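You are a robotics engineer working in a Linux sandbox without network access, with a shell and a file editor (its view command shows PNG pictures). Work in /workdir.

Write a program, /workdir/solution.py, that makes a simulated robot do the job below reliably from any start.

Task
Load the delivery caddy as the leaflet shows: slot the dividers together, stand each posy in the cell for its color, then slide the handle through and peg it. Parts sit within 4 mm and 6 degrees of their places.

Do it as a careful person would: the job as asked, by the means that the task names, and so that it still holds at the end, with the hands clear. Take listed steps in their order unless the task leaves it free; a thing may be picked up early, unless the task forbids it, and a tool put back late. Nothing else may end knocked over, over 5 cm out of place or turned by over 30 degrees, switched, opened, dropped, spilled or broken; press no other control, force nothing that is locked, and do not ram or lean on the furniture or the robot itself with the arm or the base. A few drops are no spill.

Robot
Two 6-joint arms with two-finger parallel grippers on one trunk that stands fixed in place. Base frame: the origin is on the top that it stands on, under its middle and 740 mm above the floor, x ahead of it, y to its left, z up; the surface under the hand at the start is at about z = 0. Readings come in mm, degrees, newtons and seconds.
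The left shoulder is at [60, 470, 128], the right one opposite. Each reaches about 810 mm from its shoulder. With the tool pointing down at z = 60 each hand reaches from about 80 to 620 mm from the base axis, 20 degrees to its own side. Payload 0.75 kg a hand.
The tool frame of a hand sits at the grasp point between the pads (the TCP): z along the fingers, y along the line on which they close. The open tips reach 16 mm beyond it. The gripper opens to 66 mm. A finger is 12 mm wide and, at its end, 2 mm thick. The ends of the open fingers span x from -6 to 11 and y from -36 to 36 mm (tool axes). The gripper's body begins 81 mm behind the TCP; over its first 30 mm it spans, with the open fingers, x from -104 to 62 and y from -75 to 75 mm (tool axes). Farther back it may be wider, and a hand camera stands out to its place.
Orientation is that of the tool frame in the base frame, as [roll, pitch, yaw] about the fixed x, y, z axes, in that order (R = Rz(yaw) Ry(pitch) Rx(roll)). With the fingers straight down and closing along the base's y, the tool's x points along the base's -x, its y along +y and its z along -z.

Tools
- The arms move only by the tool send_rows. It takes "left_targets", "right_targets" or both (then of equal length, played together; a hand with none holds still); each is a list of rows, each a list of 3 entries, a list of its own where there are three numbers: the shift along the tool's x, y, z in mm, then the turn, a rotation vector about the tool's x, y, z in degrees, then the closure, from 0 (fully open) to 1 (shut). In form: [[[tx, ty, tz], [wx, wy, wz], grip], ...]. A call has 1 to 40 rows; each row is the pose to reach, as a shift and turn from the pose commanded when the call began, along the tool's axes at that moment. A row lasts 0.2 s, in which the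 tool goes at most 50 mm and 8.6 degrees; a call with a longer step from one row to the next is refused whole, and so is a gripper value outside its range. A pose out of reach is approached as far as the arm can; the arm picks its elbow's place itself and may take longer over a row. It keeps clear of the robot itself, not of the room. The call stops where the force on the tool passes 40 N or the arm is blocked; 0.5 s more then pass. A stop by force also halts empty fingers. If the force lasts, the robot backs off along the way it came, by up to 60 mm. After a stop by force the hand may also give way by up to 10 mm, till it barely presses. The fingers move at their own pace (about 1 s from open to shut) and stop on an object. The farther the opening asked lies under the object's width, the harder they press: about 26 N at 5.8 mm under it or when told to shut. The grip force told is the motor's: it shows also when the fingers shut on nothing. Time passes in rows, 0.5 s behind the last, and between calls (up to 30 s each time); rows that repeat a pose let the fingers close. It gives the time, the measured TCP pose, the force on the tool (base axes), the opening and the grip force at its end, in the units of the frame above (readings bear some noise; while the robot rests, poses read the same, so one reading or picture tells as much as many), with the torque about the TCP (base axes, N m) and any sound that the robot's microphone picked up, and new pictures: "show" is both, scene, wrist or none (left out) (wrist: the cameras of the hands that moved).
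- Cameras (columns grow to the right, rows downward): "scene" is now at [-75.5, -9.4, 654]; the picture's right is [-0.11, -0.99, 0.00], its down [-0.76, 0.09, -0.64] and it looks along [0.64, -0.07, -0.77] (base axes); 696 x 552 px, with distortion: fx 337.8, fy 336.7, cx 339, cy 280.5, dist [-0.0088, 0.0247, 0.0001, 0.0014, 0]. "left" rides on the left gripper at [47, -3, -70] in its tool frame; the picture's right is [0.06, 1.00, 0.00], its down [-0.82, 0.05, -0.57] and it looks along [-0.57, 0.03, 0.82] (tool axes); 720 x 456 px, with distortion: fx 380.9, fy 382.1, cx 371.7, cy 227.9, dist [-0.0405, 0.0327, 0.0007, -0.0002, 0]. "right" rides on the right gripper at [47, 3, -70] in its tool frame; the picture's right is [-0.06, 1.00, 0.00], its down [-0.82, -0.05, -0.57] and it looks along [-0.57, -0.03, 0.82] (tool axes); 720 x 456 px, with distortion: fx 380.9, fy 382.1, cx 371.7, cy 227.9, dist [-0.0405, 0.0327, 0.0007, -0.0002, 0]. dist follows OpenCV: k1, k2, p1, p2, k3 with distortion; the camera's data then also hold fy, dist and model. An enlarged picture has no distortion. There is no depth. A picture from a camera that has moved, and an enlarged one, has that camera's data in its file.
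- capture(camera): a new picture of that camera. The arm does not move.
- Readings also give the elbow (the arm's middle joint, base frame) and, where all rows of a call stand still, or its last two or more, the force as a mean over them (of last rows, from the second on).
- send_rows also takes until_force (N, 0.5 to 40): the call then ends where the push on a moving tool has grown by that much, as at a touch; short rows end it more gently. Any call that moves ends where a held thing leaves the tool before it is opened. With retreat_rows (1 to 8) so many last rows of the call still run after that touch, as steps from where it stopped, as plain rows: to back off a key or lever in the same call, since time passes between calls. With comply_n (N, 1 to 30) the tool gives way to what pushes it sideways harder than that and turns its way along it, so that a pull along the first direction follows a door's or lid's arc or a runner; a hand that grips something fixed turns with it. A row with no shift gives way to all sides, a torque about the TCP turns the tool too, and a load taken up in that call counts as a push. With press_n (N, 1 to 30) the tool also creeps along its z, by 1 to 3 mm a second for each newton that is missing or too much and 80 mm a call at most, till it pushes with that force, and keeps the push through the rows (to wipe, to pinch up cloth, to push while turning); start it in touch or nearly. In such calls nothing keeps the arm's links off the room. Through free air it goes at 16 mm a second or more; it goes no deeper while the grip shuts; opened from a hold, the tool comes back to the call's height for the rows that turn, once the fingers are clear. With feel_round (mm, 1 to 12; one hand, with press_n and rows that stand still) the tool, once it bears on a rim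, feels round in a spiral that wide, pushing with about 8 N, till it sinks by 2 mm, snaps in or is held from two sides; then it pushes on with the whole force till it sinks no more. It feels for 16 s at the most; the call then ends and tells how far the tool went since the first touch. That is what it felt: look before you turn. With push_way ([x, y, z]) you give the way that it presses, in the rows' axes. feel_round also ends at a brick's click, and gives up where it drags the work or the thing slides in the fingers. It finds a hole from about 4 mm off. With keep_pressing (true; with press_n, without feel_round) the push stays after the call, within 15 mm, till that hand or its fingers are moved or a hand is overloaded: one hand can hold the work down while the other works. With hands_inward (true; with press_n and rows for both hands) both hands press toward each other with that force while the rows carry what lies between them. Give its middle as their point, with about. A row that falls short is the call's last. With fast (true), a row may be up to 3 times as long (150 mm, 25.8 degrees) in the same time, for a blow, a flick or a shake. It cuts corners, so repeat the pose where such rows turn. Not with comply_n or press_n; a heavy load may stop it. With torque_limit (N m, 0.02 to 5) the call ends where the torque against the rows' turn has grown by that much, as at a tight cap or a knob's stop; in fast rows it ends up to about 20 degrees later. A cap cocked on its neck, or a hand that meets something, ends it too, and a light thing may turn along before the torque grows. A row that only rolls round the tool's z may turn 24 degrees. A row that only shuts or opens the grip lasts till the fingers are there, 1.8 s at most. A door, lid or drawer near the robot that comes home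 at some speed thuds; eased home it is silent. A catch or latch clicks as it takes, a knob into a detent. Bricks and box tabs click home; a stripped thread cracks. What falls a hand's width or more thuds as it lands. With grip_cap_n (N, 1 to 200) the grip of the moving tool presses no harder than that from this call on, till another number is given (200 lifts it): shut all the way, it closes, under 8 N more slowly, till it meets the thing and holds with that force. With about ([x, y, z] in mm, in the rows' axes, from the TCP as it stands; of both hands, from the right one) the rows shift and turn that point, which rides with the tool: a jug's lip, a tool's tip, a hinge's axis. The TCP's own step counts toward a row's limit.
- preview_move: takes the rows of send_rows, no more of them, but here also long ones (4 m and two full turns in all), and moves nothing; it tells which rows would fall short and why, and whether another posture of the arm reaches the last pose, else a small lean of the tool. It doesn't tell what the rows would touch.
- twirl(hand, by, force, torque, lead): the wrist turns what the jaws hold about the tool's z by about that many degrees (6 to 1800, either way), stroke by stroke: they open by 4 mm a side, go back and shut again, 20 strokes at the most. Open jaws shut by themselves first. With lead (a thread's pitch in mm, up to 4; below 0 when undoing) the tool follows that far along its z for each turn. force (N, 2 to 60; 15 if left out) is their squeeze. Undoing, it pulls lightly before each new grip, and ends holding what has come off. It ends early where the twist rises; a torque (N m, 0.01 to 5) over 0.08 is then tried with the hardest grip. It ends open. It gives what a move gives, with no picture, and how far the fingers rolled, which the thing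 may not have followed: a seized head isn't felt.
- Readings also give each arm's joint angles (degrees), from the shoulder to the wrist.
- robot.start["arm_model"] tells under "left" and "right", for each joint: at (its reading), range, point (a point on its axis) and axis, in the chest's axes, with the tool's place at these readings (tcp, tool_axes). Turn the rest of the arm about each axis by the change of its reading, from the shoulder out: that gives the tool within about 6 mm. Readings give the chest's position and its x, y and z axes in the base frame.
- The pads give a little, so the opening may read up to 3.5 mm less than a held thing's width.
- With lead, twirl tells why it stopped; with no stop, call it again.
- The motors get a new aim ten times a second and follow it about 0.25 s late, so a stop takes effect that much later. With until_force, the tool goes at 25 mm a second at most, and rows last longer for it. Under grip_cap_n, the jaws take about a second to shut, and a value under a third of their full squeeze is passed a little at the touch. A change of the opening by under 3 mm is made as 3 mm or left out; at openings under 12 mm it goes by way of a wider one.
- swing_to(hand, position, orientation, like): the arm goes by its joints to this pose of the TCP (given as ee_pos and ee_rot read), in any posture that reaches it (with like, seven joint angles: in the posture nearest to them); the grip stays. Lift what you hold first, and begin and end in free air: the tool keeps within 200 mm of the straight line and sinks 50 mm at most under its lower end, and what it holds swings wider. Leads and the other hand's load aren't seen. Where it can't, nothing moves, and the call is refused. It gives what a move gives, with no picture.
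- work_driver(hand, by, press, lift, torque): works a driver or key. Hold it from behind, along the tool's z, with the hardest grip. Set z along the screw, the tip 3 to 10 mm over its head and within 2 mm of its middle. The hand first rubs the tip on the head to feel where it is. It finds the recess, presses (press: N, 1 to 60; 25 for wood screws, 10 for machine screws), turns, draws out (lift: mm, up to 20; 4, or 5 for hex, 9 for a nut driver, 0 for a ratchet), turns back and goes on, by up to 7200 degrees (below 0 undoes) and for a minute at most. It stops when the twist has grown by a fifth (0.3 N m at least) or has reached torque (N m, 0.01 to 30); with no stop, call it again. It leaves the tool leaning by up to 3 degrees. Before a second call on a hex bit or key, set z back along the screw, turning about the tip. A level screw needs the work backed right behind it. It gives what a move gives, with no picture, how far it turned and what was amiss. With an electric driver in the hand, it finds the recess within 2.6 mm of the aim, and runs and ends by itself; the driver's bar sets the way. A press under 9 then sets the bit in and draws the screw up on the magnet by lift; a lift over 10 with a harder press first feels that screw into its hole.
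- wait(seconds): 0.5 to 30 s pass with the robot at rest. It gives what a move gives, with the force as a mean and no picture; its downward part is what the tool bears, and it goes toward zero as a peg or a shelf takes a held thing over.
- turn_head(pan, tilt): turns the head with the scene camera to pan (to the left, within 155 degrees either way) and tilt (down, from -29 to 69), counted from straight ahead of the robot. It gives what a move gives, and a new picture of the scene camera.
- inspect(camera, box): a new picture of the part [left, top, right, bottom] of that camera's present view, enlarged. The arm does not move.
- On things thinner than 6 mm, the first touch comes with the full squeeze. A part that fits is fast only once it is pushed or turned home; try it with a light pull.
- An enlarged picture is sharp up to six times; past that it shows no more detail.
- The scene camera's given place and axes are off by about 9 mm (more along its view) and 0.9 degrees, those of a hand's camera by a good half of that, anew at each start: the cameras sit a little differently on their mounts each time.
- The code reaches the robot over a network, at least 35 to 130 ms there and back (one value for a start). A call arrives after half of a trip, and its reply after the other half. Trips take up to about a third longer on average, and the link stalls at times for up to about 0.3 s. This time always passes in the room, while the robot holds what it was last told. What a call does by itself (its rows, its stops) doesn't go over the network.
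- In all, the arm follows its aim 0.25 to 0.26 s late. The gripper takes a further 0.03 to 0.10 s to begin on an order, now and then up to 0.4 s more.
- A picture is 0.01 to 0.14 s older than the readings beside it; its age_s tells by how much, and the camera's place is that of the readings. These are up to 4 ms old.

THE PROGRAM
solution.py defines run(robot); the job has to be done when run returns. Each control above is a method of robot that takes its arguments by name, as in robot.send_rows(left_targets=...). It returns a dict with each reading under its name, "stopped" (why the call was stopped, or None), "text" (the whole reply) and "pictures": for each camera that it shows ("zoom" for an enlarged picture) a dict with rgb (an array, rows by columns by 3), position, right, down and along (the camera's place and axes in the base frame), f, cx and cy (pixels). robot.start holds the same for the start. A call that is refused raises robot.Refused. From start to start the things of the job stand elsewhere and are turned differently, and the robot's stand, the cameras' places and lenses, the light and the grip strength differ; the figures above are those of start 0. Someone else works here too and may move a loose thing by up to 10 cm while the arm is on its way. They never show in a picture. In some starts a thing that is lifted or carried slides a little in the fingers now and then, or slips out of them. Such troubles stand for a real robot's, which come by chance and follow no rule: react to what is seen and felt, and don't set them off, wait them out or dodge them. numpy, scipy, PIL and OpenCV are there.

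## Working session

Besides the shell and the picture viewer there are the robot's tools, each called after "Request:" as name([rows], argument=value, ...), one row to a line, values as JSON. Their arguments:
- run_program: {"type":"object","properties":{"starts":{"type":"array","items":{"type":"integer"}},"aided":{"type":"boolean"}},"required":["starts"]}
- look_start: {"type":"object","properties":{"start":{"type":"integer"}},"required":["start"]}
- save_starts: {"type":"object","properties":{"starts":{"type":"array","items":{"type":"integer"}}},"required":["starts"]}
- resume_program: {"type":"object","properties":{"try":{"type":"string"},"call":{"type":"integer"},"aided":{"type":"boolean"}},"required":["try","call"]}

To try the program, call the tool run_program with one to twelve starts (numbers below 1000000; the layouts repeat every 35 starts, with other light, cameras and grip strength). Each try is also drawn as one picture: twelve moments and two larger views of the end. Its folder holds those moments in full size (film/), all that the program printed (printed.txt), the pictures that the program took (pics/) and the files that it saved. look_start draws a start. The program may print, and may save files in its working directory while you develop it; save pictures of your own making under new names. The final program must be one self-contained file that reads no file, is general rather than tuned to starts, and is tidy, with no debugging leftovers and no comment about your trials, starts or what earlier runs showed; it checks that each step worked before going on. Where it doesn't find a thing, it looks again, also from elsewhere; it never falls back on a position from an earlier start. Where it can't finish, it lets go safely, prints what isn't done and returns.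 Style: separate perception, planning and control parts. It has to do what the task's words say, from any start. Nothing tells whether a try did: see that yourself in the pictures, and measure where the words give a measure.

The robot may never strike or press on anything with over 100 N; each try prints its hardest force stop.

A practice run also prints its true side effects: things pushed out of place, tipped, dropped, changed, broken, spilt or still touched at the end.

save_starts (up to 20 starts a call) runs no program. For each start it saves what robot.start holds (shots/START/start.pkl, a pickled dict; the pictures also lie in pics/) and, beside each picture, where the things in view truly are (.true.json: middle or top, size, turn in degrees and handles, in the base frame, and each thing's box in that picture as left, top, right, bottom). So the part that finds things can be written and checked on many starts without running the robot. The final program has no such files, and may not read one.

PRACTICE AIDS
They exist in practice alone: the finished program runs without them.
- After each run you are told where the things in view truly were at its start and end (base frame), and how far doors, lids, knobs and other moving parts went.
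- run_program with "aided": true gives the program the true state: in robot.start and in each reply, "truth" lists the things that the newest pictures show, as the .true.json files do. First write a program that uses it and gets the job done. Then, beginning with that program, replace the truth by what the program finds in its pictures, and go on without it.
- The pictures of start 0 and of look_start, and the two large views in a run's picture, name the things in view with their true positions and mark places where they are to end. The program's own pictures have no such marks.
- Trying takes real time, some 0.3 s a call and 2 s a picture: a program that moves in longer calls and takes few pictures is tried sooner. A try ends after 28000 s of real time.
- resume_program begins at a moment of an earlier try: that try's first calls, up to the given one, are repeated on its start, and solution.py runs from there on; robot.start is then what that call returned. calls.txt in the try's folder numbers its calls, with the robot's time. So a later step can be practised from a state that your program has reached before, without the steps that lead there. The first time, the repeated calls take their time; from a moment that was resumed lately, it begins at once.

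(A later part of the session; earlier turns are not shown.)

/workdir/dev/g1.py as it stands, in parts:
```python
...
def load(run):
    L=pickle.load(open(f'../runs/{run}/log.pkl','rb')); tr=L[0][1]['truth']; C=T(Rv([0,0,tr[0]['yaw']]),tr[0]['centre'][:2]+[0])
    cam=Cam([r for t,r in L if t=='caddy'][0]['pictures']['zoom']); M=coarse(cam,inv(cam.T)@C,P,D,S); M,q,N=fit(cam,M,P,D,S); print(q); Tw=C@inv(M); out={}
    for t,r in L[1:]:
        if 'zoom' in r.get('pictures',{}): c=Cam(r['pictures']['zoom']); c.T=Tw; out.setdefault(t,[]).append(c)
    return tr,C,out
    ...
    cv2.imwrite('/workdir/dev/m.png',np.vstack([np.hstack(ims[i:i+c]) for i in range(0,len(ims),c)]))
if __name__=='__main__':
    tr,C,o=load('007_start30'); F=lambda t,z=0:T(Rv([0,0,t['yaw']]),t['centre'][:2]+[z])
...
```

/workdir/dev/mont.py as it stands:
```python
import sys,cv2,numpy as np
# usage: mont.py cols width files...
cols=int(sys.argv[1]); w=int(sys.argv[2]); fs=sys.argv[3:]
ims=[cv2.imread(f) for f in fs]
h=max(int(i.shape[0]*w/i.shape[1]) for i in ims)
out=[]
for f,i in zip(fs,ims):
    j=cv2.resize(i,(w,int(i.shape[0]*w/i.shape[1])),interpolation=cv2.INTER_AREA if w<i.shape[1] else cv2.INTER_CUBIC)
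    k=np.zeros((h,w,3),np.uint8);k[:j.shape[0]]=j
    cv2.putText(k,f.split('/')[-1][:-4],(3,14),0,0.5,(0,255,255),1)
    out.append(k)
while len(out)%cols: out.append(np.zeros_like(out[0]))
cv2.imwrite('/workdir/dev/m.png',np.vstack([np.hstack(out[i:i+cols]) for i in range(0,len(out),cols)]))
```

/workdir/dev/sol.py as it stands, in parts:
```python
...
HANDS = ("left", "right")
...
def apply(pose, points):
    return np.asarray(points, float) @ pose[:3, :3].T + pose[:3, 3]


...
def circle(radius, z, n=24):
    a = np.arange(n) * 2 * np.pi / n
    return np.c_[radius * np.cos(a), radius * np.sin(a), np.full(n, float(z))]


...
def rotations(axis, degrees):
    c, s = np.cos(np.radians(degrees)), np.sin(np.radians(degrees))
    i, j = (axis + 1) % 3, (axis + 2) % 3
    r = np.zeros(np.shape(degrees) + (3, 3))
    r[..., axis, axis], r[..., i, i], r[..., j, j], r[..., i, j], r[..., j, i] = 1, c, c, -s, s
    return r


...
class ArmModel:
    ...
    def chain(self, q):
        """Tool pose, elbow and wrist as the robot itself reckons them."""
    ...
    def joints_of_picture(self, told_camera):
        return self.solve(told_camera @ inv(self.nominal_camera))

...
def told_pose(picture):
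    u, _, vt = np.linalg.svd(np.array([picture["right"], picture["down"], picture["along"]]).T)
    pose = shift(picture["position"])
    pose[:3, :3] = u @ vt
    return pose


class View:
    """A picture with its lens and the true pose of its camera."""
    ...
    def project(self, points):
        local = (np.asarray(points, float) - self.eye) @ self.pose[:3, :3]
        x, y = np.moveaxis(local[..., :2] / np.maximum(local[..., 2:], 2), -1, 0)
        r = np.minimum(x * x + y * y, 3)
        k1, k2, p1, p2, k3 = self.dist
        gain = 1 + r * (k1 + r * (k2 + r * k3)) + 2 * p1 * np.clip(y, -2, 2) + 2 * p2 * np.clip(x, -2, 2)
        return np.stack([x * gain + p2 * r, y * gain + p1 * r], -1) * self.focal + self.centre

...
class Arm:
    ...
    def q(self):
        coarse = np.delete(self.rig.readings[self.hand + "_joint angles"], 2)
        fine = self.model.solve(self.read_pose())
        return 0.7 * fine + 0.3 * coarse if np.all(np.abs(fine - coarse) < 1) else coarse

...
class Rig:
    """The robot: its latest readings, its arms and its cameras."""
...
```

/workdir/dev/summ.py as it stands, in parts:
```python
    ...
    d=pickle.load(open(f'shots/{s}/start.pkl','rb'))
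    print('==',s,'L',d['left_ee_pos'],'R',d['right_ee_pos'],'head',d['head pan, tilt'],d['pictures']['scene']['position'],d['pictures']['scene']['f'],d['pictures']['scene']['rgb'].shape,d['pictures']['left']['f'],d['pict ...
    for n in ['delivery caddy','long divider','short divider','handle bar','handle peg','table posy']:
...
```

```bash
cd /workdir/dev; cat src/e_calib.py src/h_control.py dbg.py e1.py
```

```text
# ======================================================================================
# Perception: where the cameras and the hands truly are
# ======================================================================================
def camera_from_caddy(view, caddy, spread, others=()):
    """Finds the view's camera from the caddy; the fit's pose is that of the camera."""
    fit = locate([view], caddy.shape, caddy.pose, spread, others, pivot=view.pose)
    fit.pose = caddy.pose @ inv(fit.pose) @ view.pose
    return fit


class Calibration:
    """Collects true poses of a hand's camera and solves for the errors of the arm's readings."""

    MODEL_NOISE = np.array([0.25, 0.25, 0.3, 0.05, 0.05, 0.05])

    def __init__(self, model):
        self.model, self.sightings, self.mount = model, [], None

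    def whitener(self, fit):
        return np.linalg.cholesky(inv(inv(fit.information) + np.diag(self.MODEL_NOISE ** 2))).T

    def add(self, view, fit):
        self.sightings.append((self.model.joints_of_picture(view.told), fit.pose, self.whitener(fit)))

    def misfits(self):
        joints, seen, whiteners = (np.array(column) for column in zip(*self.sightings))
        return np.einsum("nij,nj->ni", whiteners, twist_of(inv(seen) @ self.model.tool(joints) @ self.model.camera))

    def solve(self):
        def residuals(errors):
            self.model.set_errors(errors)
            parts = [errors / ArmModel.SPREAD]
            if self.sightings:
                misfits = self.misfits()
                parts.append((misfits / (1 + (misfits ** 2).sum(1, keepdims=True) / 25) ** 0.35).ravel())
            if self.mount:
                parts.append(self.whitener(self.mount) @ twist_of(inv(self.mount.pose) @ self.model.camera))
            return np.concatenate(parts)
        self.model.set_errors(least_squares(residuals, self.model.errors, x_scale=ArmModel.SPREAD).x)


# ======================================================================================
# Control
# ======================================================================================
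class Stopped(Setback):
    """The robot ended a call early."""


class Arm:
    """Drives one arm along joint paths, allowing for the friction and the sag of its joints."""

    ROW_SHIFT, ROW_TURN, ROWS = 49.0, 8.5, 40

    def __init__(self, rig, hand):
        self.rig, self.hand = rig, hand
        self.command = self.read_pose()
        self.model = ArmModel(hand, inv(self.command) @ told_pose(rig.robot.start["pictures"][hand]))
        self.calibration = Calibration(self.model)
        self.closure = 0.0
        self.load = np.zeros(6)         # lasting part of the command's offset, per joint
        self.wander = np.zeros(6)       # passing part
        self.held, self.hold = None, None   # the thing in the fingers and its pose in the tool's frame
        self.in_step = False            # whether self.command is known to be the robot's own

    def read_pose(self):
        pose = shift(self.rig.readings[self.hand + "_ee_pos"])
        pose[:3, :3] = Rotation.from_euler("xyz", self.rig.readings[self.hand + "_ee_rot"], degrees=True).as_matrix()
        return pose

    @property
    def q(self):
        coarse = np.delete(self.rig.readings[self.hand + "_joint angles"], 2)
        fine = self.model.solve(self.read_pose())
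        return 0.7 * fine + 0.3 * coarse if np.all(np.abs(fine - coarse) < 1) else coarse

    @property
    def pose(self):
        return self.model.tool(self.q)

    @property
    def opening(self):
        return self.rig.readings[self.hand + "_opening"]

    def send(self, commands, **options):
        """Plays commanded poses as rows, dividing steps that are too long for one."""
        poses = []
        for before, after in zip([self.command] + list(commands), commands):
            step = twist_of(inv(before) @ after)
            n = int(max(norm(step[:3]) / self.ROW_SHIFT, norm(step[3:]) / self.ROW_TURN)) + 1
            poses += list(between(before, after, np.arange(1, n + 1) / n))
        for first in range(0, len(poses), self.ROWS):
            part = np.array(poses[first:first + self.ROWS])
            rows = [[t[:3].tolist(), t[3:].tolist(), self.closure] for t in twist_of(inv(self.command) @ part).round(4)]
            reply = self.rig.call("send_rows", **{self.hand + "_targets": rows}, **options)
            self.command = part[-1]
            if reply["stopped"] or "out of reach" in reply["text"]:
                self.command, self.in_step = self.model.chain(self.q + self.model.friction(self.q)[0])[0], False
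                raise Stopped(f"the {self.hand} arm stopped: {reply['stopped'] or 'out of reach'}")

    def resynchronise(self):
        """Gives the arm an absolute command where it is; only in free air."""
        self.command = self.model.chain(self.q + self.model.friction(self.q)[0])[0]
        self.rig.call("swing_to", hand=self.hand, position=self.command[:3, 3].tolist(),
                      orientation=Rotation.from_matrix(self.command[:3, :3]).as_euler("xyz", degrees=True).tolist(),
                      like=list(self.rig.readings[self.hand + "_joint angles"]))
        self.in_step = True

    def follow(self, path, rest=0, learn=True):
        """Moves through joint readings, one a row. Each joint is commanded at the edge of its
        friction band on the side that it goes to; what is left over at the end is learnt."""
        start, path = self.q, np.atleast_2d(path)
        if np.isnan(path).any():
            raise Setback(f"a pose is out of the {self.hand} arm's reach")
        way = np.clip(np.diff(np.vstack([start, path]), axis=0) / 0.04, -1, 1)
        middle, half = self.model.friction(path)
        wander = np.outer(0.88 ** np.arange(1, len(path) + 1), self.wander)
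        commands = list(self.model.chain(path + middle + way * half + self.load + wander)[0])
        self.wander = wander[-1]
        self.send(commands + commands[-1:] * rest)
        if learn:
            short = np.clip(path[-1] - self.q, -1.5, 1.5)
            self.wander = self.wander + 0.7 * short
            self.load = np.clip(self.load + 0.08 * short, -0.6, 0.6)

    def glide(self, pose, step=12.0, spin=5.0, rest=0, learn=True):
        """Moves the tool straight to the pose."""
        gap = twist_of(inv(self.pose) @ pose)
        n = int(max(norm(gap[:3]) / step, norm(gap[3:]) / spin)) + 1
        self.follow(self.model.joints(between(self.pose, pose, np.arange(1, n + 1) / n)), rest, learn)

    def settle(self, pose, tolerance, points=((0, 0, 0),), axes=np.eye(4), tries=10):
        """Corrects till the points of the tool's frame are within the tolerance (along the given
        axes) of where the pose has them. Tells whether they are."""
        for attempt in range(tries + 1):
            off = (apply(self.pose, points) - apply(pose, points)) @ axes[:3, :3]
            if np.all(np.abs(off) <= tolerance) and norm(turn_of(inv(self.pose) @ pose)) < 1.2:
                return True
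            if attempt < tries:
                self.glide(pose)
        return False

    def set_opening(self, opening, **options):
        self.closure = float(np.clip(1 - opening / FULL_OPENING, 0, 1))
        self.send([self.command] * 2, **options)


class Rig:
    """The robot: its latest readings, its arms and its cameras."""

    def __init__(self, robot):
        self.robot, self.readings = robot, robot.start
        self.arms = {hand: Arm(self, hand) for hand in HANDS}
        self.scene_mount = np.eye(4)
        self.lenses = {name: View(p, told_pose(p)) for name, p in robot.start["pictures"].items()}

    def call(self, name, **arguments):
        reply = getattr(self.robot, name)(**arguments)
        if "left_ee_pos" in reply:
            self.readings = reply
            for arm in self.arms.values():
                if arm.held:
                    arm.held.pose = arm.pose @ arm.hold
        return reply

    def other(self, arm):
        return next(a for a in self.arms.values() if a is not arm)

    def place_view(self, camera, view):
        """Gives the view its true pose and marks what the robot hides in it."""
        if camera == "scene":
            view.pose = view.told @ self.scene_mount
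        else:
            model = self.arms[camera].model
            view.pose = model.tool(model.joints_of_picture(view.told)) @ model.camera
        return view

    def mask_robot(self, view):
        for arm in self.arms.values():
            pose = arm.pose
            for side in (1, -1):
                sections = apply(pose, finger_sections(arm.opening, side))
                rim = 1.5 * view.focal[0] / max(norm(pose[:3, 3] - view.eye), 60)
                for a, b in zip(sections, sections[1:]):
                    view.cover(np.vstack([a, b]), rim)
        return view

    def look(self, camera, points=None, border=12.0):
        """A picture from the camera; with points, enlarged to them and a border (mm) round them."""
        lens = self.lenses[camera]
        lens.pose = lens.told @ self.scene_mount if camera == "scene" else self.arms[camera].pose @ self.arms[camera].model.camera
        picture = None
        if points is not None and lens.depth(points).min() > 20:
            pixels, rim = lens.project(points), border * lens.focal[0] / lens.depth(points).mean()
            low, high = np.clip(pixels.min(0) - rim, 0, lens.size), np.clip(pixels.max(0) + rim, 0, lens.size)
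            part = max(((high - low) / lens.size).max(), 1 / 6 if camera == "scene" else 1 / 3)
            if part < 0.85:
                low = np.clip((low + high - part * lens.size) / 2, 0, (1 - part) * lens.size)
                box = np.rint(np.r_[low, low + part * lens.size]).astype(int).tolist()
                picture = self.call("inspect", camera=camera, box=box)["pictures"]["zoom"]
        if picture is None:
            picture = self.call("capture", camera=camera)["pictures"][camera]
        return self.mask_robot(self.place_view(camera, View(picture, None)))
import sys,pickle,time
np.set_printoptions(precision=2,suppress=True,linewidth=200)
_n=[0]
def overlay(views,shape,pose,others=(),tag=''):
    for v in views:
        im=cv2.convertScaleAbs(v.rgb,alpha=1.3)[...,::-1].copy(); o=Outline(v,shape,pose,pose,others)
        im[cv2.morphologyEx(v.blind,cv2.MORPH_GRADIENT,np.ones((2,2)))>0]=(255,0,255)
        for p in np.rint(o.pixels).astype(int): im[p[1]:p[1]+2,p[0]:p[0]+2]=(0,255,0)
        _n[0]+=1; cv2.imwrite(f'o{_n[0]:03d}_{tag}.jpg',im)
def truth_pose(t):
    z={'handle bar':9,'long divider':6,'short divider':6}.get(t['name'],0); yaw=t['yaw']
    if t['name']=='delivery caddy' and yaw>0: yaw-=180
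    return flat_pose(*t['centre'][:2],yaw,z)
def jmove(arm,pose):
    q0,q1=arm.q,arm.model.joints(pose); n=2
    while True:
        path=q0+np.outer(np.linspace(0,1,n+1),q1-q0); Ts=arm.model.tool(path); d=twist_of(inv(Ts[:-1])@Ts[1:])
        if norm(d[:,:3],axis=1).max()<38 and norm(d[:,3:],axis=1).max()<7.5: break
        n+=1
    arm.follow(np.vstack([path[1:-1],q1+np.outer([.5,.2,.05,0],path[-2]-q1)]))
def quickcal(rig,truth,hands=HANDS):
    caddy=Thing('caddy',truth_pose(truth[0]))
    for a in rig.arms.values(): a.resynchronise(); jmove(a,shift(200,470*a.model.side,300)@pointing())
    v=rig.look('scene',apply(caddy.pose,caddy.shape.corners),25); f=camera_from_caddy(v,caddy,[6,6,12,1,1,1]); rig.scene_mount=inv(v.told)@f.pose; print('scene',f.quality,twist_of(rig.scene_mount))
    rg=np.random.default_rng(1); C=caddy.position
    for h in hands:
        a=rig.arms[h]; n=0; sg=a.model.side
        while n<8:
            P=shift(rg.uniform(120,390),sg*rg.uniform(-100,350),rg.uniform(225,300))@pointing(rg.uniform(-180,180),rg.uniform(-35,45),rg.uniform(-30,30)); q=a.model.joints(P)
            if not(q[2]>35 and 25<q[4]<106 and abs(q[5])<160 and abs(q[3])<100): continue
            if angle_between(apply(inv(P),C+50*Z)-[47,0,-70],[-.42,0,.907])>11: continue
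            mid=a.model.tool(a.q+np.outer(np.linspace(0,1,12),q-a.q))[:,:3,3]
            if mid[:,2].min()<215 or mid[:,0].max()>410: continue
            n+=1; jmove(a,P); v=rig.look(h); t=time.time(); f=camera_from_caddy(v,caddy,[6,6,8,3,3,3] if n<4 else [3,3,3,1,1,1]); print(h,round(f.quality,2),f.count,twist_of(inv(v.pose)@f.pose),round(time.time()-t,2))
            if f.good(.7): a.calibration.add(v,f); a.calibration.solve()
        print(a.model.errors,norm(a.calibration.misfits(),axis=1))
        jmove(a,shift(200,470*sg,300)@pointing())
    return caddy
def say(a,t=''):
    r=a.rig.readings; h=a.hand; print(t,r['time_s'],a.pose[:3,3].round(1),'F',r[h+'_wrist_force'],'o',r[h+'_opening'],r[h+'_grasp_force'],r['stopped'] or '',r.get('sound',''))
def run(robot):
    sys.stdout=open('out.txt','w',buffering=1)
    rig=Rig(robot); tr=robot.start['truth']; caddy=quickcal(rig,tr)
    pickle.dump({h:a.model.errors for h,a in rig.arms.items()},open('errors.pkl','wb'))
    V=[]
    a=rig.arms['right']; eye=rig.lenses['scene'].eye
    # gripper seen squarely from the side and from the front
    p=np.array([250,-20,330.]); d=unit(p-eye); z=unit(Y-d*(Y@d))
    for xax in (-d,np.cross(d,z),d):
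        P=shift(p); P[:3,:3]=np.array([xax,np.cross(z,xax),z]).T; q=a.model.joints(P); print(q)
        if abs(q[5])<170 and abs(q[3])<170:
            jmove(a,P); v=rig.look('scene',apply(a.pose,cuboid(-100,60,-70,70,-200,16))); V.append(('grip',v,a.pose))
    jmove(a,shift(250,-200,260)@pointing())
    for o in (66,40,20,0,66):
        a.set_opening(o); say(a,f'open {o}'); v=rig.look('right'); V.append(('fing',v,a.pose))
    posy=Thing('posy',truth_pose(tr[9]))
    P=shift(posy.position+190*Z)@pointing(60); jmove(a,P); v=rig.look('right',apply(posy.pose,posy.shape.corners))
    f=locate([v],posy.shape,posy.pose,[4,4,0,0,0,0]); print('posy',f.quality,f.count,f.pose[:3,3]); posy.pose=f.pose; overlay([v],posy.shape,f.pose,tag='posy')
    for z in (134,128,120,110,100,90,80,70,60):
        P=shift(posy.position+z*Z)@pointing(60)@shift(-3,0,0); a.glide(P)
        for k in range(6):
            e=a.pose[:3,3]-P[:3,3]; print('   ',e.round(1),end='')
            if norm(e)<.5: break
            a.glide(P)
        print(); a.set_opening(0,grip_cap_n=8); say(a,f'z {z}'); v=rig.look('scene',apply(posy.pose,posy.shape.corners),20); V.append(('posy',v,a.pose)); rig.look('right'); a.set_opening(66)
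        print([ (t['centre'],t['tilt']) for t in rig.readings['truth'] if t['name']=='table posy' and norm(np.array(t['centre'][:2])-posy.position[:2])<40])
    a.glide(shift(posy.position+190*Z)@pointing(60))
    for t,v,p in V: v.log=None; v._distances=None
    pickle.dump([(t,v.__dict__,p) for t,v,p in V],open('views.pkl','wb'))
```

```bash
cd /workdir; ls runs; ls runs/008_start0 runs/008_start0/pics | head -120; cat runs/008_start0/out.txt; python3 dev/mont.py 3 640 runs/008_start0/pics/052_zoom.png runs/008_start0/pics/055_zoom.png runs/008_start0/pics/058_zoom.png
```

```text
003_start0
004_start0
005_start0
005_start4
005_start8
006_start2
006_start30
007_start2
007_start30
008_start0
runs/008_start0:
calls.txt
errors.pkl
film
film.png
o001_posy.jpg
out.txt
pics
printed.txt
solution.py
views.pkl

runs/008_start0/pics:
000_left.json
000_left.png
000_right.json
000_right.png
000_scene.json
000_scene.png
006_zoom.json
006_zoom.png
009_left.json
009_left.png
011_left.json
011_left.png
014_left.json
014_left.png
016_left.json
016_left.png
019_left.json
019_left.png
021_left.json
021_left.png
024_left.json
024_left.png
027_left.json
027_left.png
031_right.json
031_right.png
033_right.json
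033_right.png
036_right.json
036_right.png
038_right.json
038_right.png
041_right.json
041_right.png
043_right.json
043_right.png
046_right.json
046_right.png
048_right.json
048_right.png
052_zoom.json
052_zoom.png
055_zoom.json
055_zoom.png
058_zoom.json
058_zoom.png
062_right.json
062_right.png
064_right.json
064_right.png
066_right.json
066_right.png
068_right.json
068_right.png
071_right.json
071_right.png
073_zoom.json
073_zoom.png
081_zoom.json
081_zoom.png
082_right.json
082_right.png
089_zoom.json
089_zoom.png
090_right.json
090_right.png
099_zoom.json
099_zoom.png
100_right.json
100_right.png
112_zoom.json
112_zoom.png
113_right.json
113_right.png
124_zoom.json
124_zoom.png
125_right.json
125_right.png
136_zoom.json
136_zoom.png
137_right.json
137_right.png
148_zoom.json
148_zoom.png
149_right.json
149_right.png
160_zoom.json
160_zoom.png
161_right.json
161_right.png
171_zoom.json
171_zoom.png
172_right.json
172_right.png
scene 0.9288928892889289 [  4.55   9.07 -13.71  -0.89   0.21   0.43]
left 0.86 871 [ 2.64 -0.93 -2.26  2.55  0.2  -0.24] 0.2
left 0.92 735 [-0.74 -1.06 -2.39  0.07 -0.12 -0.13] 0.16
left 0.92 749 [-0.91 -0.09 -0.19 -0.17  0.2   0.15] 0.17
left 0.88 744 [-0.24 -0.63 -0.1  -0.01  0.03  0.05] 0.15
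left 0.92 974 [-0.37  0.48 -0.58  0.1   0.1   0.07] 0.17
left 0.93 783 [ 0.15 -0.28 -0.17  0.05  0.01  0.08] 0.17
left 0.89 650 [-0.56  0.36  0.24  0.12  0.03 -0.05] 0.15
left 0.93 776 [ 0.26  1.13 -0.44  0.14 -0.03 -0.06] 0.14
[ 0.21 -0.38  0.15 -1.9   0.46 -0.02  1.71  0.4  -3.88  0.42  0.19 -0.05 -0.86 -2.79 -3.87  0.19  0.29 -0.19] [1.2  0.79 0.86 0.84 0.52 0.62 1.19 1.45]
right 0.94 867 [-9.13  8.38 -4.92  2.   -1.82 -1.64] 0.16
right 0.9 716 [-4.72 -6.18 -3.28  0.44  0.73  0.57] 0.15
right 0.91 769 [-1.79 -0.64 -1.02 -0.88  0.09 -0.64] 0.16
right 0.93 563 [-1.26  0.25 -0.1   0.02  0.01 -0.11] 0.14
right 0.92 763 [ 0.51  0.05  0.43 -0.03 -0.09 -0.03] 0.14
right 0.91 955 [ 0.01  0.21  0.7  -0.58  0.14  0.3 ] 0.14
right 0.9 855 [-0.18 -1.45  0.63 -0.09  0.24  0.13] 0.13
right 0.92 864 [-0.13  1.5   1.91 -1.33  0.31 -0.03] 0.13
[ -0.45  -0.12  -0.43   2.03   3.26  -1.57   1.43  -0.51 -11.05  -0.04   0.66  -0.57  10.69  -2.68  -1.71   0.06   0.47  -0.01] [ 0.91  1.39  1.43  1.71  0.89  9.06  1.63 25.09]
[ 56.07  -6.7  116.37 112.97  34.2   14.87]
[ 56.07  -6.7  116.37 112.97  34.2  104.87]
[  56.07   -6.7   116.37  112.97   34.2  -165.13]
open 66 107.6 [ 249.2 -200.5  262.7] F [-1.7, -2.3, -2.3] o 66.0 0.1  
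open 40 109.1 [ 249.4 -200.5  263.2] F [-1.3, -1.6, -2.1] o 40.0 0.1  
open 20 110.4 [ 249.5 -200.5  263.4] F [-0.4, -1.3, 0.2] o 20.0 0.1  
open 0 111.8 [ 249.7 -201.   263.7] F [-1.0, -2.1, -1.9] o 0.0 20.9  
open 66 113.7 [ 249.8 -200.9  263.6] F [0.5, -0.6, -0.4] o 66.0 0.1  
posy 0.8484848484848485 84 [ 133.05 -151.48   -0.  ]
    [-0.6 -1.1  0.4]    [-0.1  0.1 -1.5]    [-0.6 -0.4  0.9]    [0.2 0.9 0.1]    [-0.2 -0.2 -0.3]
z 134 125.3 [ 134.6 -151.8  137. ] F [-0.1, 3.0, 5.0] o 31.8 6.6  
[([134.0, -151.0, 62.0], 0)]
    [ 0.4 -0.2 -0.5]    [-1.2 -0.9 -0.5]    [-0.3  0.3  0. ]
z 128 131.9 [ 135.1 -148.5  129.8] F [0.0, 1.9, 0.1] o 39.4 6.9  
[([134.0, -151.0, 62.0], 0)]
    [-0.1  0.4  0.7]    [-0.  -0.9 -0.6]    [-0.6 -0.4  0. ]    [0.8 0.5 0.2]    [-0.3  0.1  0.4]
z 120 140.4 [ 133.8 -150.3  120. ] F [0.2, -0.3, 2.5] o 39.0 8.0  
[([134.0, -151.0, 62.0], 0)]
    [-0.9  1.   0.8]    [0.5 0.9 0.7]    [-0.4 -0.3 -0.5]    [ 0.1 -1.1 -1.1]    [-0.1  1.6  1.6]    [ 0.4 -0.4 -0.6]
z 110 150.5 [ 135.3 -150.   111.2] F [1.1, 2.7, 0.3] o 38.0 6.9  
[([134.0, -152.0, 62.0], 0)]
    [ 0.4  0.9 -0.1]    [-0.2 -0.9 -0.4]    [-0.3  0.2  0.8]    [-1.1 -0.5 -1.1]    [ 0.8  0.4 -0.1]    [0.7 0.5 0.3]
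z 100 160.8 [ 134.9 -150.2   99.7] F [3.0, 1.4, 5.8] o 34.5 8.2  
[([133.0, -152.0, 62.0], 0)]
    [-0.5  0.5 -0.2]    [ 0.2 -1.   0.5]    [-0.7 -0.5 -0.5]    [-0.3 -0.2 -0.6]    [0.5 0.7 0.9]    [-0.5  0.6 -1.3]
z 90 171.3 [ 134.4 -148.9   90.6] F [0.7, 2.9, 0.8] o 32.7 8.0  
[([133.0, -152.0, 62.0], 0)]
    [-0.9  1.1  1.1]    [ 0.7  0.3 -1.1]    [ 0.4 -0.7  0.7]    [-0.   0.8 -0.1]    [ 1.1 -0.8 -1.1]    [-1.7  0.7  1.2]
z 80 181.7 [ 136.3 -150.    78.4] F [-1.1, 0.9, 3.2] o 30.2 7.2  
[([133.0, -152.0, 62.0], 0)]
    [0.2 0.1 0.6]    [-0.2  0.1 -0.6]    [-0.2 -0.5  0.1]    [-0.1 -0.2  0.9]    [-0.8  0.6 -0.2]    [ 0.5 -1.4 -1.3]
z 70 192.2 [ 134.3 -146.3   73.4] F [-0.4, 0.6, 0.7] o 30.7 5.7  
[([130.0, -150.0, 62.0], 0)]
    [-0.4  1.2 -0.8]    [-0.7 -1.7  0.1]    [ 0.2  0.5 -1. ]    [ 0.5 -0.5 -0.6]    [-0.5  1.1  1.5]    [0.8 1.6 0.6]
z 60 201.7 [ 133.2 -150.9   59.7] F [0.5, 3.2, 7.3] o 50.6 6.2  
[([132.0, -151.0, 62.0], 0)]
```

View /workdir/start0/pics/000_scene.png

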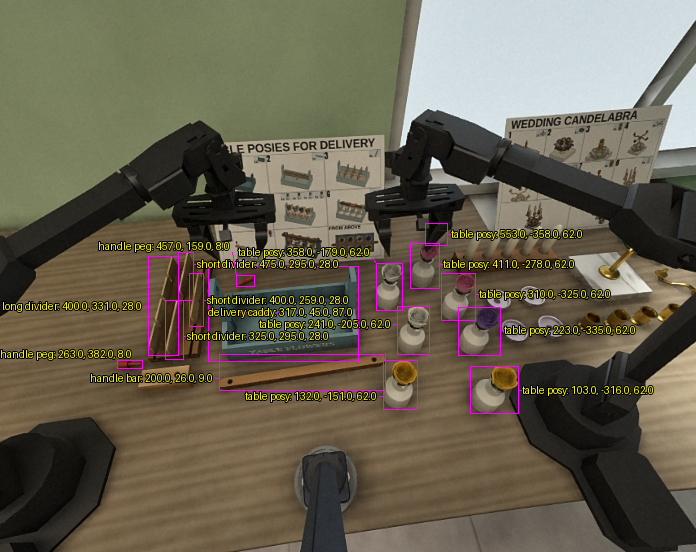

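View /workdir/dev/m.png

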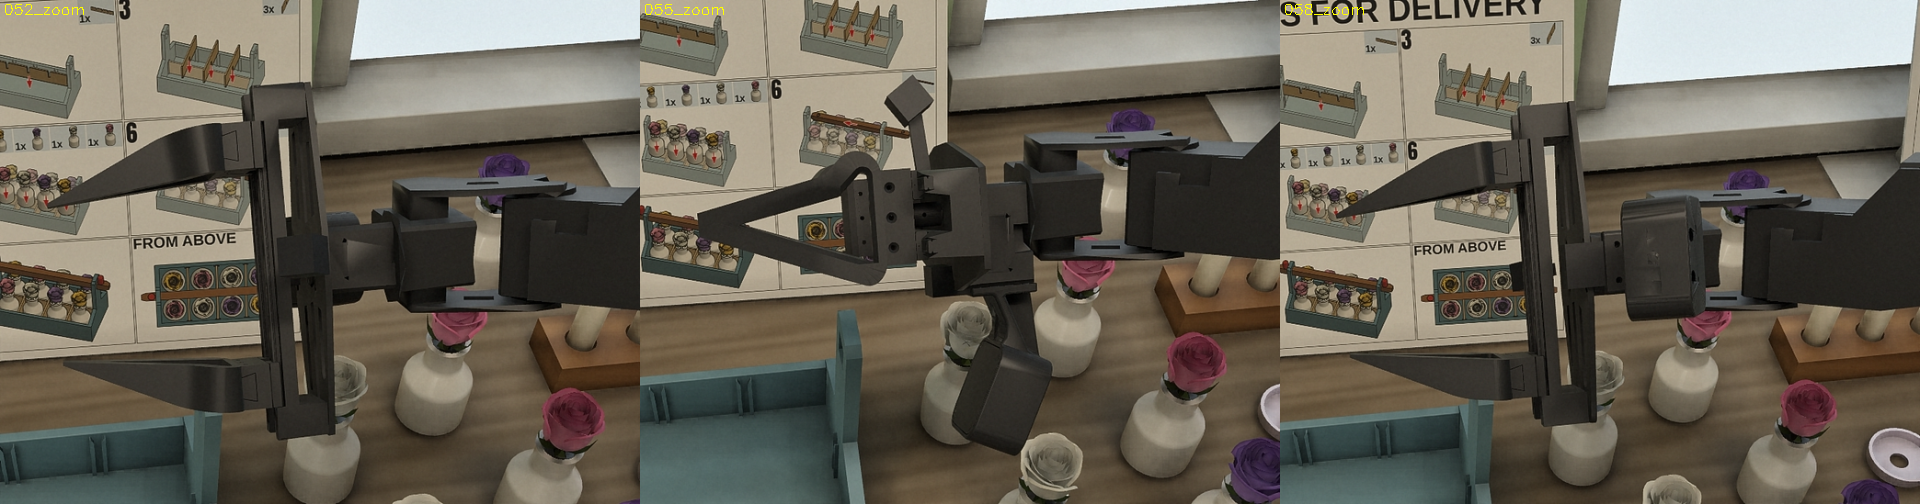

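```bash
cd /workdir/dev; cat > h1.py <<'E'
from sol import *
import pickle
V=pickle.load(open('../runs/008_start0/views.pkl','rb'))
def mk(d):
    v=View.__new__(View); v.__dict__.update(d); return v
def ortho(v,P,o,ax,ay,xr,yr,s=5):
    xs=np.arange(xr[0],xr[1],1/s); ys=np.arange(yr[0],yr[1],1/s)
    G=np.array(o)+xs[None,:,None]*np.array(ax)+ys[:,None,None]*np.array(ay)
    px=v.project(apply(P,G.reshape(-1,3))).reshape(len(ys),len(xs),2).astype(np.float32)
    im=cv2.remap(v.rgb,px,None,cv2.INTER_CUBIC)[...,::-1]
    im=(255*(im/255.)**.55).astype(np.uint8).copy()
    for x in range(int(np.ceil(xr[0]/10))*10,xr[1],10):
        u=int((x-xr[0])*s); im[::3,u]=(0,255,255) if x%50 else (0,0,255); cv2.putText(im,str(x),(u+1,10),0,.35,(0,255,0))
    for y in range(int(np.ceil(yr[0]/10))*10,yr[1],10):
        u=int((y-yr[0])*s); im[u,::3]=(0,255,255) if y%50 else (0,0,255); cv2.putText(im,str(y),(1,u-1),0,.35,(0,255,0))
    return im
if __name__=='__main__':
    a=ortho(mk(V[0][1]),V[0][2],(10,0,0),Z,Y,(-210,30),(-90,90),4)
    v=mk(V[1][1]); print(apply(inv(V[1][2]),v.eye))
    sg=np.sign(apply(inv(V[1][2]),v.eye)[1])
    b=ortho(v,V[1][2],(0,sg*45,0),Z,X,(-210,30),(-110,70),4)
    cv2.imwrite('m.png',np.hstack([a,b]))
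E
python3 h1.py
```

```text
[  -4.45001415 -475.37588533   -5.94851309]
```

View /workdir/dev/m.png

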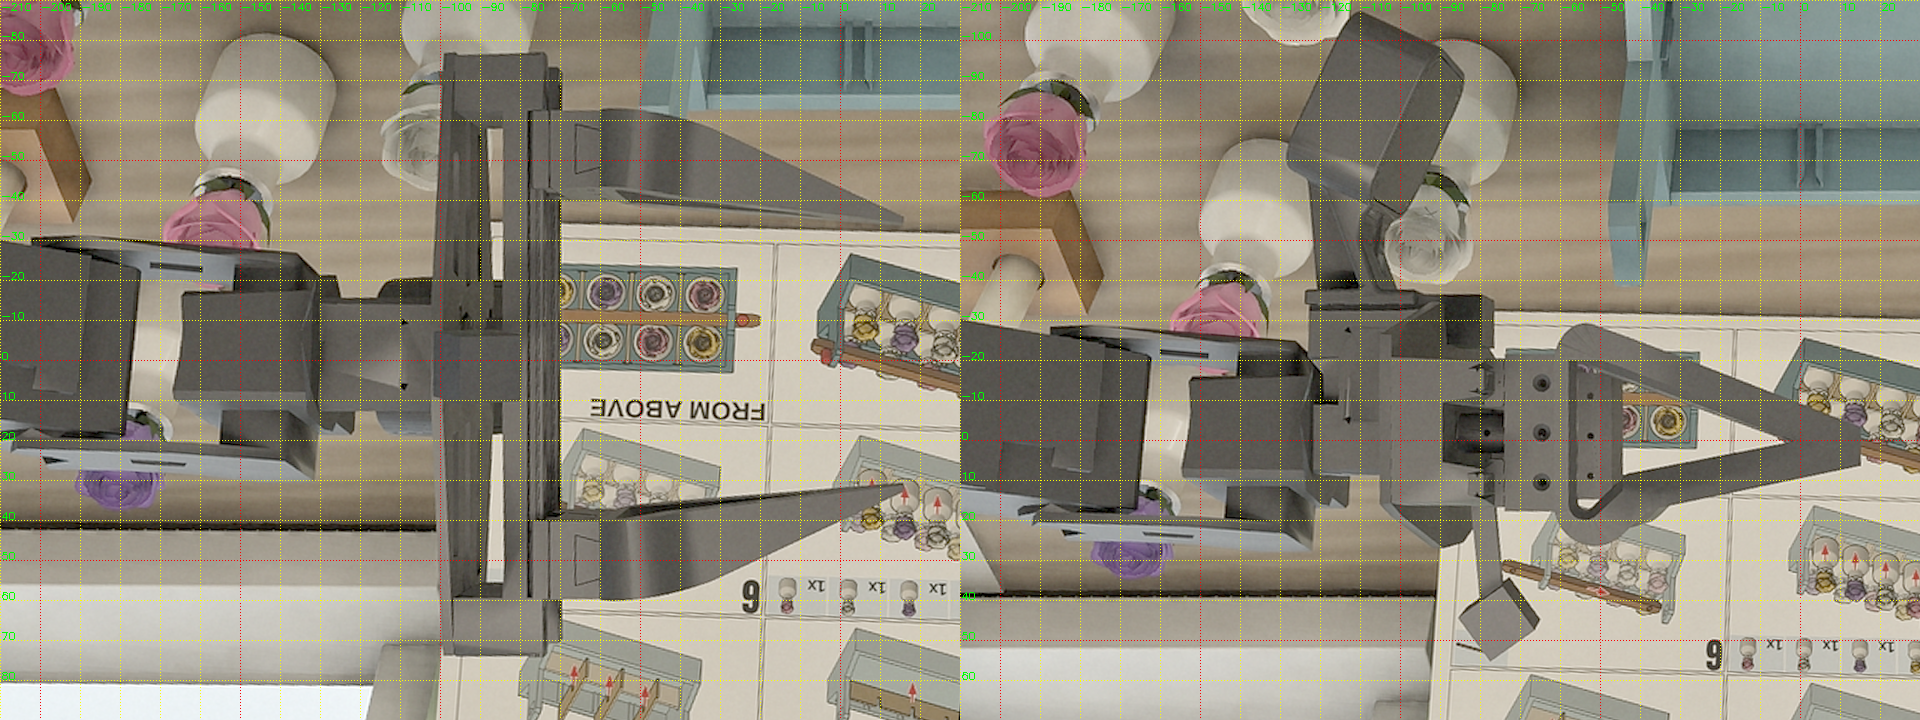

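```bash
cd /workdir; p=runs/008_start0/pics; python3 dev/mont.py 3 640 $p/062_right.png $p/066_right.png $p/068_right.png $p/148_zoom.png $p/149_right.png runs/008_start0/o001_posy.jpg
```

```text
(no output)
```

View /workdir/dev/m.png

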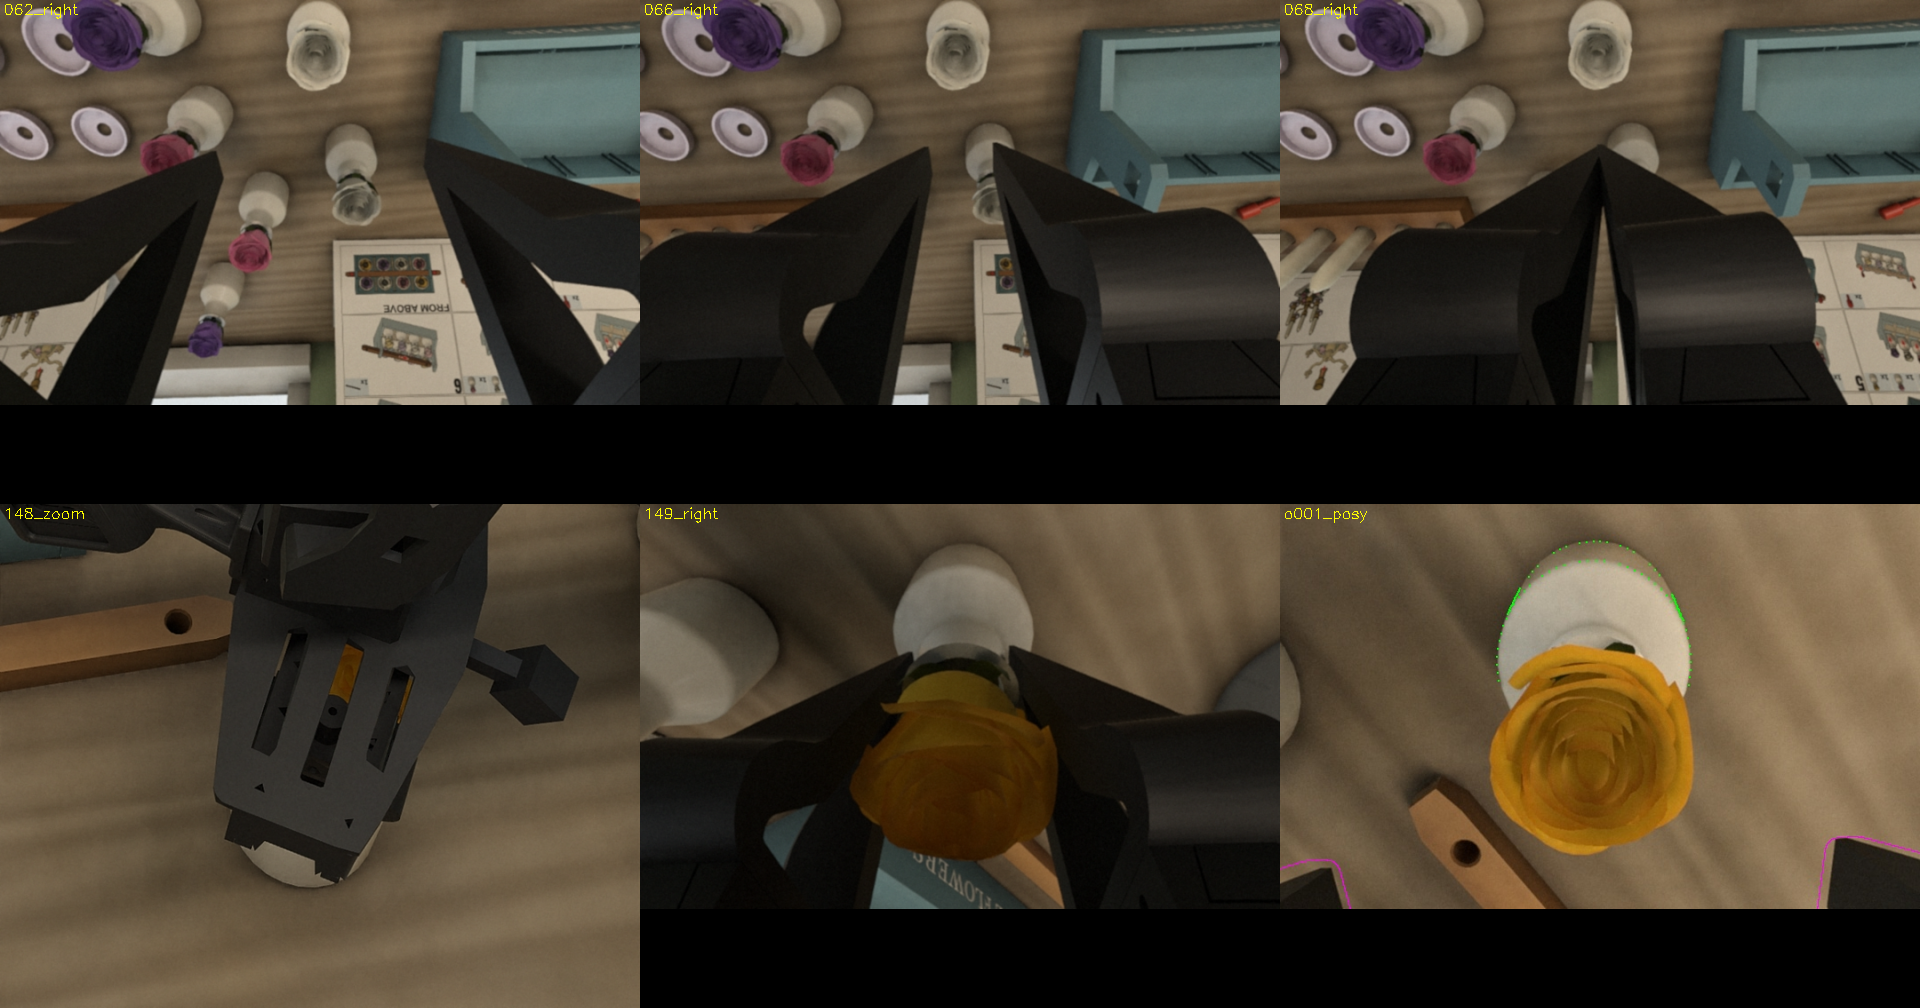

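```bash
cd /workdir; sed -n 28,52p runs/008_start0/calls.txt | cut -c1-220; cd dev; cat > h2.py <<'E'
from sol import *
import json,glob
np.set_printoptions(precision=2,suppress=True,linewidth=200)
d='../runs/008_start0/pics/'
print(open(d+'048_right.json').read())
import pickle
s=pickle.load(open('../shots/0/start.pkl','rb'))
class R: start=s
rig=Rig(R)
for h in HANDS:
  m=rig.arms[h].model
  for f in sorted(glob.glob(d+f'0[0-4]*_{h}.json')):
    j=json.load(open(f)); q=m.joints_of_picture(told_pose(j)); T,e,w=m.chain(q)
    Rf=rotations(2,-m.side*q[0])@rotations(1,q[1]+q[2]); R4=Rf@rotations(2,-m.side*q[3]); c=T[:3,2]*95+T[:3,0]*-8
    tau=np.cross(c,[0,0,-1]); print(f[-14:],q,j.get('age_s'),'tau4,5,6',np.array([tau@Rf[:,2],tau@R4[:,1],tau@T[:3,2]]))
E
python3 h2.py
```

```text
28 59.2 s capture
29 62.6 s send_rows
30 62.7 s capture
31 67.7 s send_rows
32 67.8 s capture
33 72.3 s send_rows
34 72.4 s capture
35 74.8 s send_rows
36 74.8 s capture
37 77.0 s send_rows
38 77.1 s capture
39 81.0 s send_rows
40 86.0 s send_rows
41 86.1 s inspect
42 89.9 s send_rows
43 90.0 s inspect
44 98.4 s send_rows
45 98.4 s inspect
46 106.6 s send_rows
47 107.6 s send_rows
48 107.7 s capture
49 109.1 s send_rows
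50 109.2 s capture
51 110.4 s send_rows
52 110.5 s capture
{"position": [130.0, -380.4, 311.5], "right": [-0.9413, 0.3051, -0.1448], "down": [-0.0927, 0.1788, 0.9796], "along": [0.3247, 0.9354, -0.14], "f": 380.9, "cx": 371.7, "cy": 227.9, "fy": 382.1, "dist": [-0.0405, 0.0327, 0.0007, -0.0002, 0], "model": "radial", "age_s": 0.037}
/000_left.json [52.22 19.28 62.21 -0.05 99.23 52.11] 0.028 tau4,5,6 [-6.33  3.72  0.08]
/009_left.json [ 14.21  -0.51  87.37  29.58 104.11 -76.87] 0.048 tau4,5,6 [ 52.39 -13.51  -2.13]
/011_left.json [ 34.38   8.79  70.    22.21  99.41 -20.02] 0.018 tau4,5,6 [37.69 11.08 -2.67]
/014_left.json [41.11 10.1  81.31 30.05 88.31 40.32] 0.038 tau4,5,6 [42.96  5.36 -3.06]
/016_left.json [ 23.14  -2.13  89.99  32.74  87.73 -56.33] 0.033 tau4,5,6 [56.81 10.42 -1.93]
/019_left.json [ 70.01 -15.44 105.45   6.38  61.75 113.51] 0.025 tau4,5,6 [ 2.18 41.87 -3.09]
/021_left.json [ 85.2   -4.82  97.49 -15.27  68.74 107.21] 0.033 tau4,5,6 [-30.88  26.92  -2.96]
/024_left.json [  51.88   10.84   74.92    0.62   73.42 -121.94] 0.031 tau4,5,6 [ 7.76 29.82  2.46]
/027_left.json [81.13  0.81 82.45 -9.19 89.18 58.1 ] 0.046 tau4,5,6 [-21.72  16.61  -0.22]
000_right.json [50.09  6.05 80.67 -0.16 93.93 50.08] 0.047 tau4,5,6 [ 6.38  4.05 -0.08]
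031_right.json [ 79.64 -21.12 119.53 -22.05  46.17  77.69] 0.042 tau4,5,6 [32.18 51.6   3.51]
033_right.json [ 81.52 -12.5  108.84 -31.67  54.34  10.95] 0.037 tau4,5,6 [39.18 44.22 -3.49]
036_right.json [ 60.04  17.87  54.18  -9.61  97.8  -77.96] 0.033 tau4,5,6 [ 7.65 18.52 -1.66]
038_right.json [ 55.38  22.96  55.4    9.06  87.6  -11.12] 0.042 tau4,5,6 [-16.08  30.51   0.84]
041_right.json [  61.3     3.74   88.38  -12.4    52.08 -123.08] 0.048 tau4,5,6 [10.11 50.75 -2.89]
043_right.json [ 73.17 -50.45 122.89 -12.32  70.16  -3.29] 0.044 tau4,5,6 [17.2  63.16 -1.9 ]
046_right.json [ 25.45 -34.79 115.57  21.4   78.59 -73.82] 0.022 tau4,5,6 [-40.45  34.13  -1.8 ]
048_right.json [ 48.2  -60.38 129.71  12.91  64.96 -31.44] 0.037 tau4,5,6 [-21.2   71.66  -1.52]
```

```bash
cd /workdir/dev; cat > h3.py <<'E'
from sol import *
import pickle,json
np.set_printoptions(precision=1,suppress=True,linewidth=200)
s=pickle.load(open('../shots/0/start.pkl','rb'))
am=s['arm_model']['right']; print([ (j['range']) for j in am['joints']] if 'joints' in am else am)
print(open('../shots/0/pics/000_scene.true.json').read()[:500])
print(open('../runs/008_start0/pics/052_zoom.json').read()); print(open('../runs/008_start0/pics/000_scene.json').read())
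ims=[]
for n in range(35):
    s=pickle.load(open(f'../shots/{n}/start.pkl','rb')); p=s['pictures']['scene']; v=View(p,told_pose(p))
    if n<12: print(n,v.eye,s['head pan, tilt'],end='; ')
    if n in (1,2,4,8,11,13,17,20,23,27,30,32):
        im=cv2.convertScaleAbs(v.rgb[...,::-1],alpha=110/v.rgb[280:480].mean())
        for x in range(0,801,100):
            for y in range(-700,701,100):
                u=v.project([x,y,0]).astype(int); cv2.circle(im,tuple(u),2 if y%500 or x%500 else 4,(0,0,255) if y==-400 else (0,255,0),-1)
        cv2.putText(im,str(n),(5,100),0,.7,(0,255,255),2); ims.append(im[70:530,30:])
cv2.imwrite('m.png',np.vstack([np.hstack(ims[i:i+3]) for i in range(0,12,3)]))
E
python3 h3.py
```

```text
{'at': [50.07, 6.1, 0.0, 80.64, -0.1, 93.92, 50.04], 'range': [[-175.0, 175.0], [-104.0, 70.0], [0.0, 0.0], [2.0, 178.0], [-175.0, 175.0], [-105.0, 126.0], [-175.0, 175.0]], 'point': [[60.0, -470.0, -48.0], [60.0, -470.0, 0.0], [60.0, -470.0, 0.0], [118.5, -400.1, 292.0], [246.6, -247.0, 303.4], [310.7, -170.5, 309.1], [310.1, -171.5, 204.3]], 'axis': [[0.0, 0.0, 1.0], [-0.7668, 0.6418, 0.0], [0.0, 0.0, 0.0], [-0.7668, 0.6418, 0.0], [0.6408, 0.7656, 0.0569], [-0.7668, 0.6419, -0.0017], [-0.0061, -0.01, -0.9999]], 'slides': [False, False, False, False, False, False, False], 'tcp': [309.6, -172.4, 109.3], 'tool_axes': [[-1.0, 0.0004, 0.0053], [0.0004, 1.0, -0.01], [-0.0053, -0.01, -0.9999]]}
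{"time_s": 0.0, "things": [{"name": "delivery caddy", "centre": [317.0, 45.0, 87.0], "size": [272.0, 140.0, 174.0], "yaw": -90.0, "tilt": 0, "foot_top_z": [0.0, 174.0], "box": [208, 266, 358, 361]}, {"name": "long divider", "centre": [400.0, 331.0, 28.0], "size": [251.0, 4.0, 44.0], "yaw": 0.0, "tilt": 0, "foot_top_z": [6.0, 50.0], "box": [148, 256, 178, 355]}, {"name": "short divider", "centre": [325.0, 295.0, 28.0], "size": [123.0, 4.0, 44.0], "yaw": 0.0, "tilt": 0, "foot_top_z": [6.0, 50.0], 
{"position": [-75.5, -9.5, 654.0], "right": [-0.1108, -0.9938, 0.0], "down": [-0.7635, 0.0852, -0.6401], "along": [0.6362, -0.071, -0.7683], "f": 1183.8, "cx": 180.2, "cy": 448.8, "age_s": 0.04}
{"position": [-75.5, -9.4, 654.0], "right": [-0.1113, -0.9938, 0.0], "down": [-0.7635, 0.0855, -0.6401], "along": [0.6362, -0.0712, -0.7683], "f": 337.8, "cx": 339.0, "cy": 280.5, "fy": 336.7, "dist": [-0.0088, 0.0247, 0.0001, 0.0014, 0], "model": "radial", "age_s": 0.026}
0 [-75.5  -9.4 654. ] [-6.4, 50.2]; 1 [-79.4   0.5 648.5] [0.3, 54.0]; 2 [-87.6  19.2 642.4] [14.9, 58.6]; 3 [-86.9   5.6 640.8] [4.4, 59.8]; 4 [-79.5  -2.2 648.4] [-1.6, 54.1]; 5 [-94.8   9.8 634.2] [8.5, 65.2]; 6 [-85.1  -1.  642.2] [-0.7, 58.6]; 7 [-87.4  -0.5 640. ] [-0.4, 60.4]; 8 [-78.8   1.1 649.2] [0.8, 53.6]; 9 [-79.  -10.7 649.8] [-7.5, 53.1]; 10 [-80.4  -8.5 647.9] [-6.1, 54.4]; 11 [-83.2  17.2 646.3] [12.6, 55.6]; 
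```

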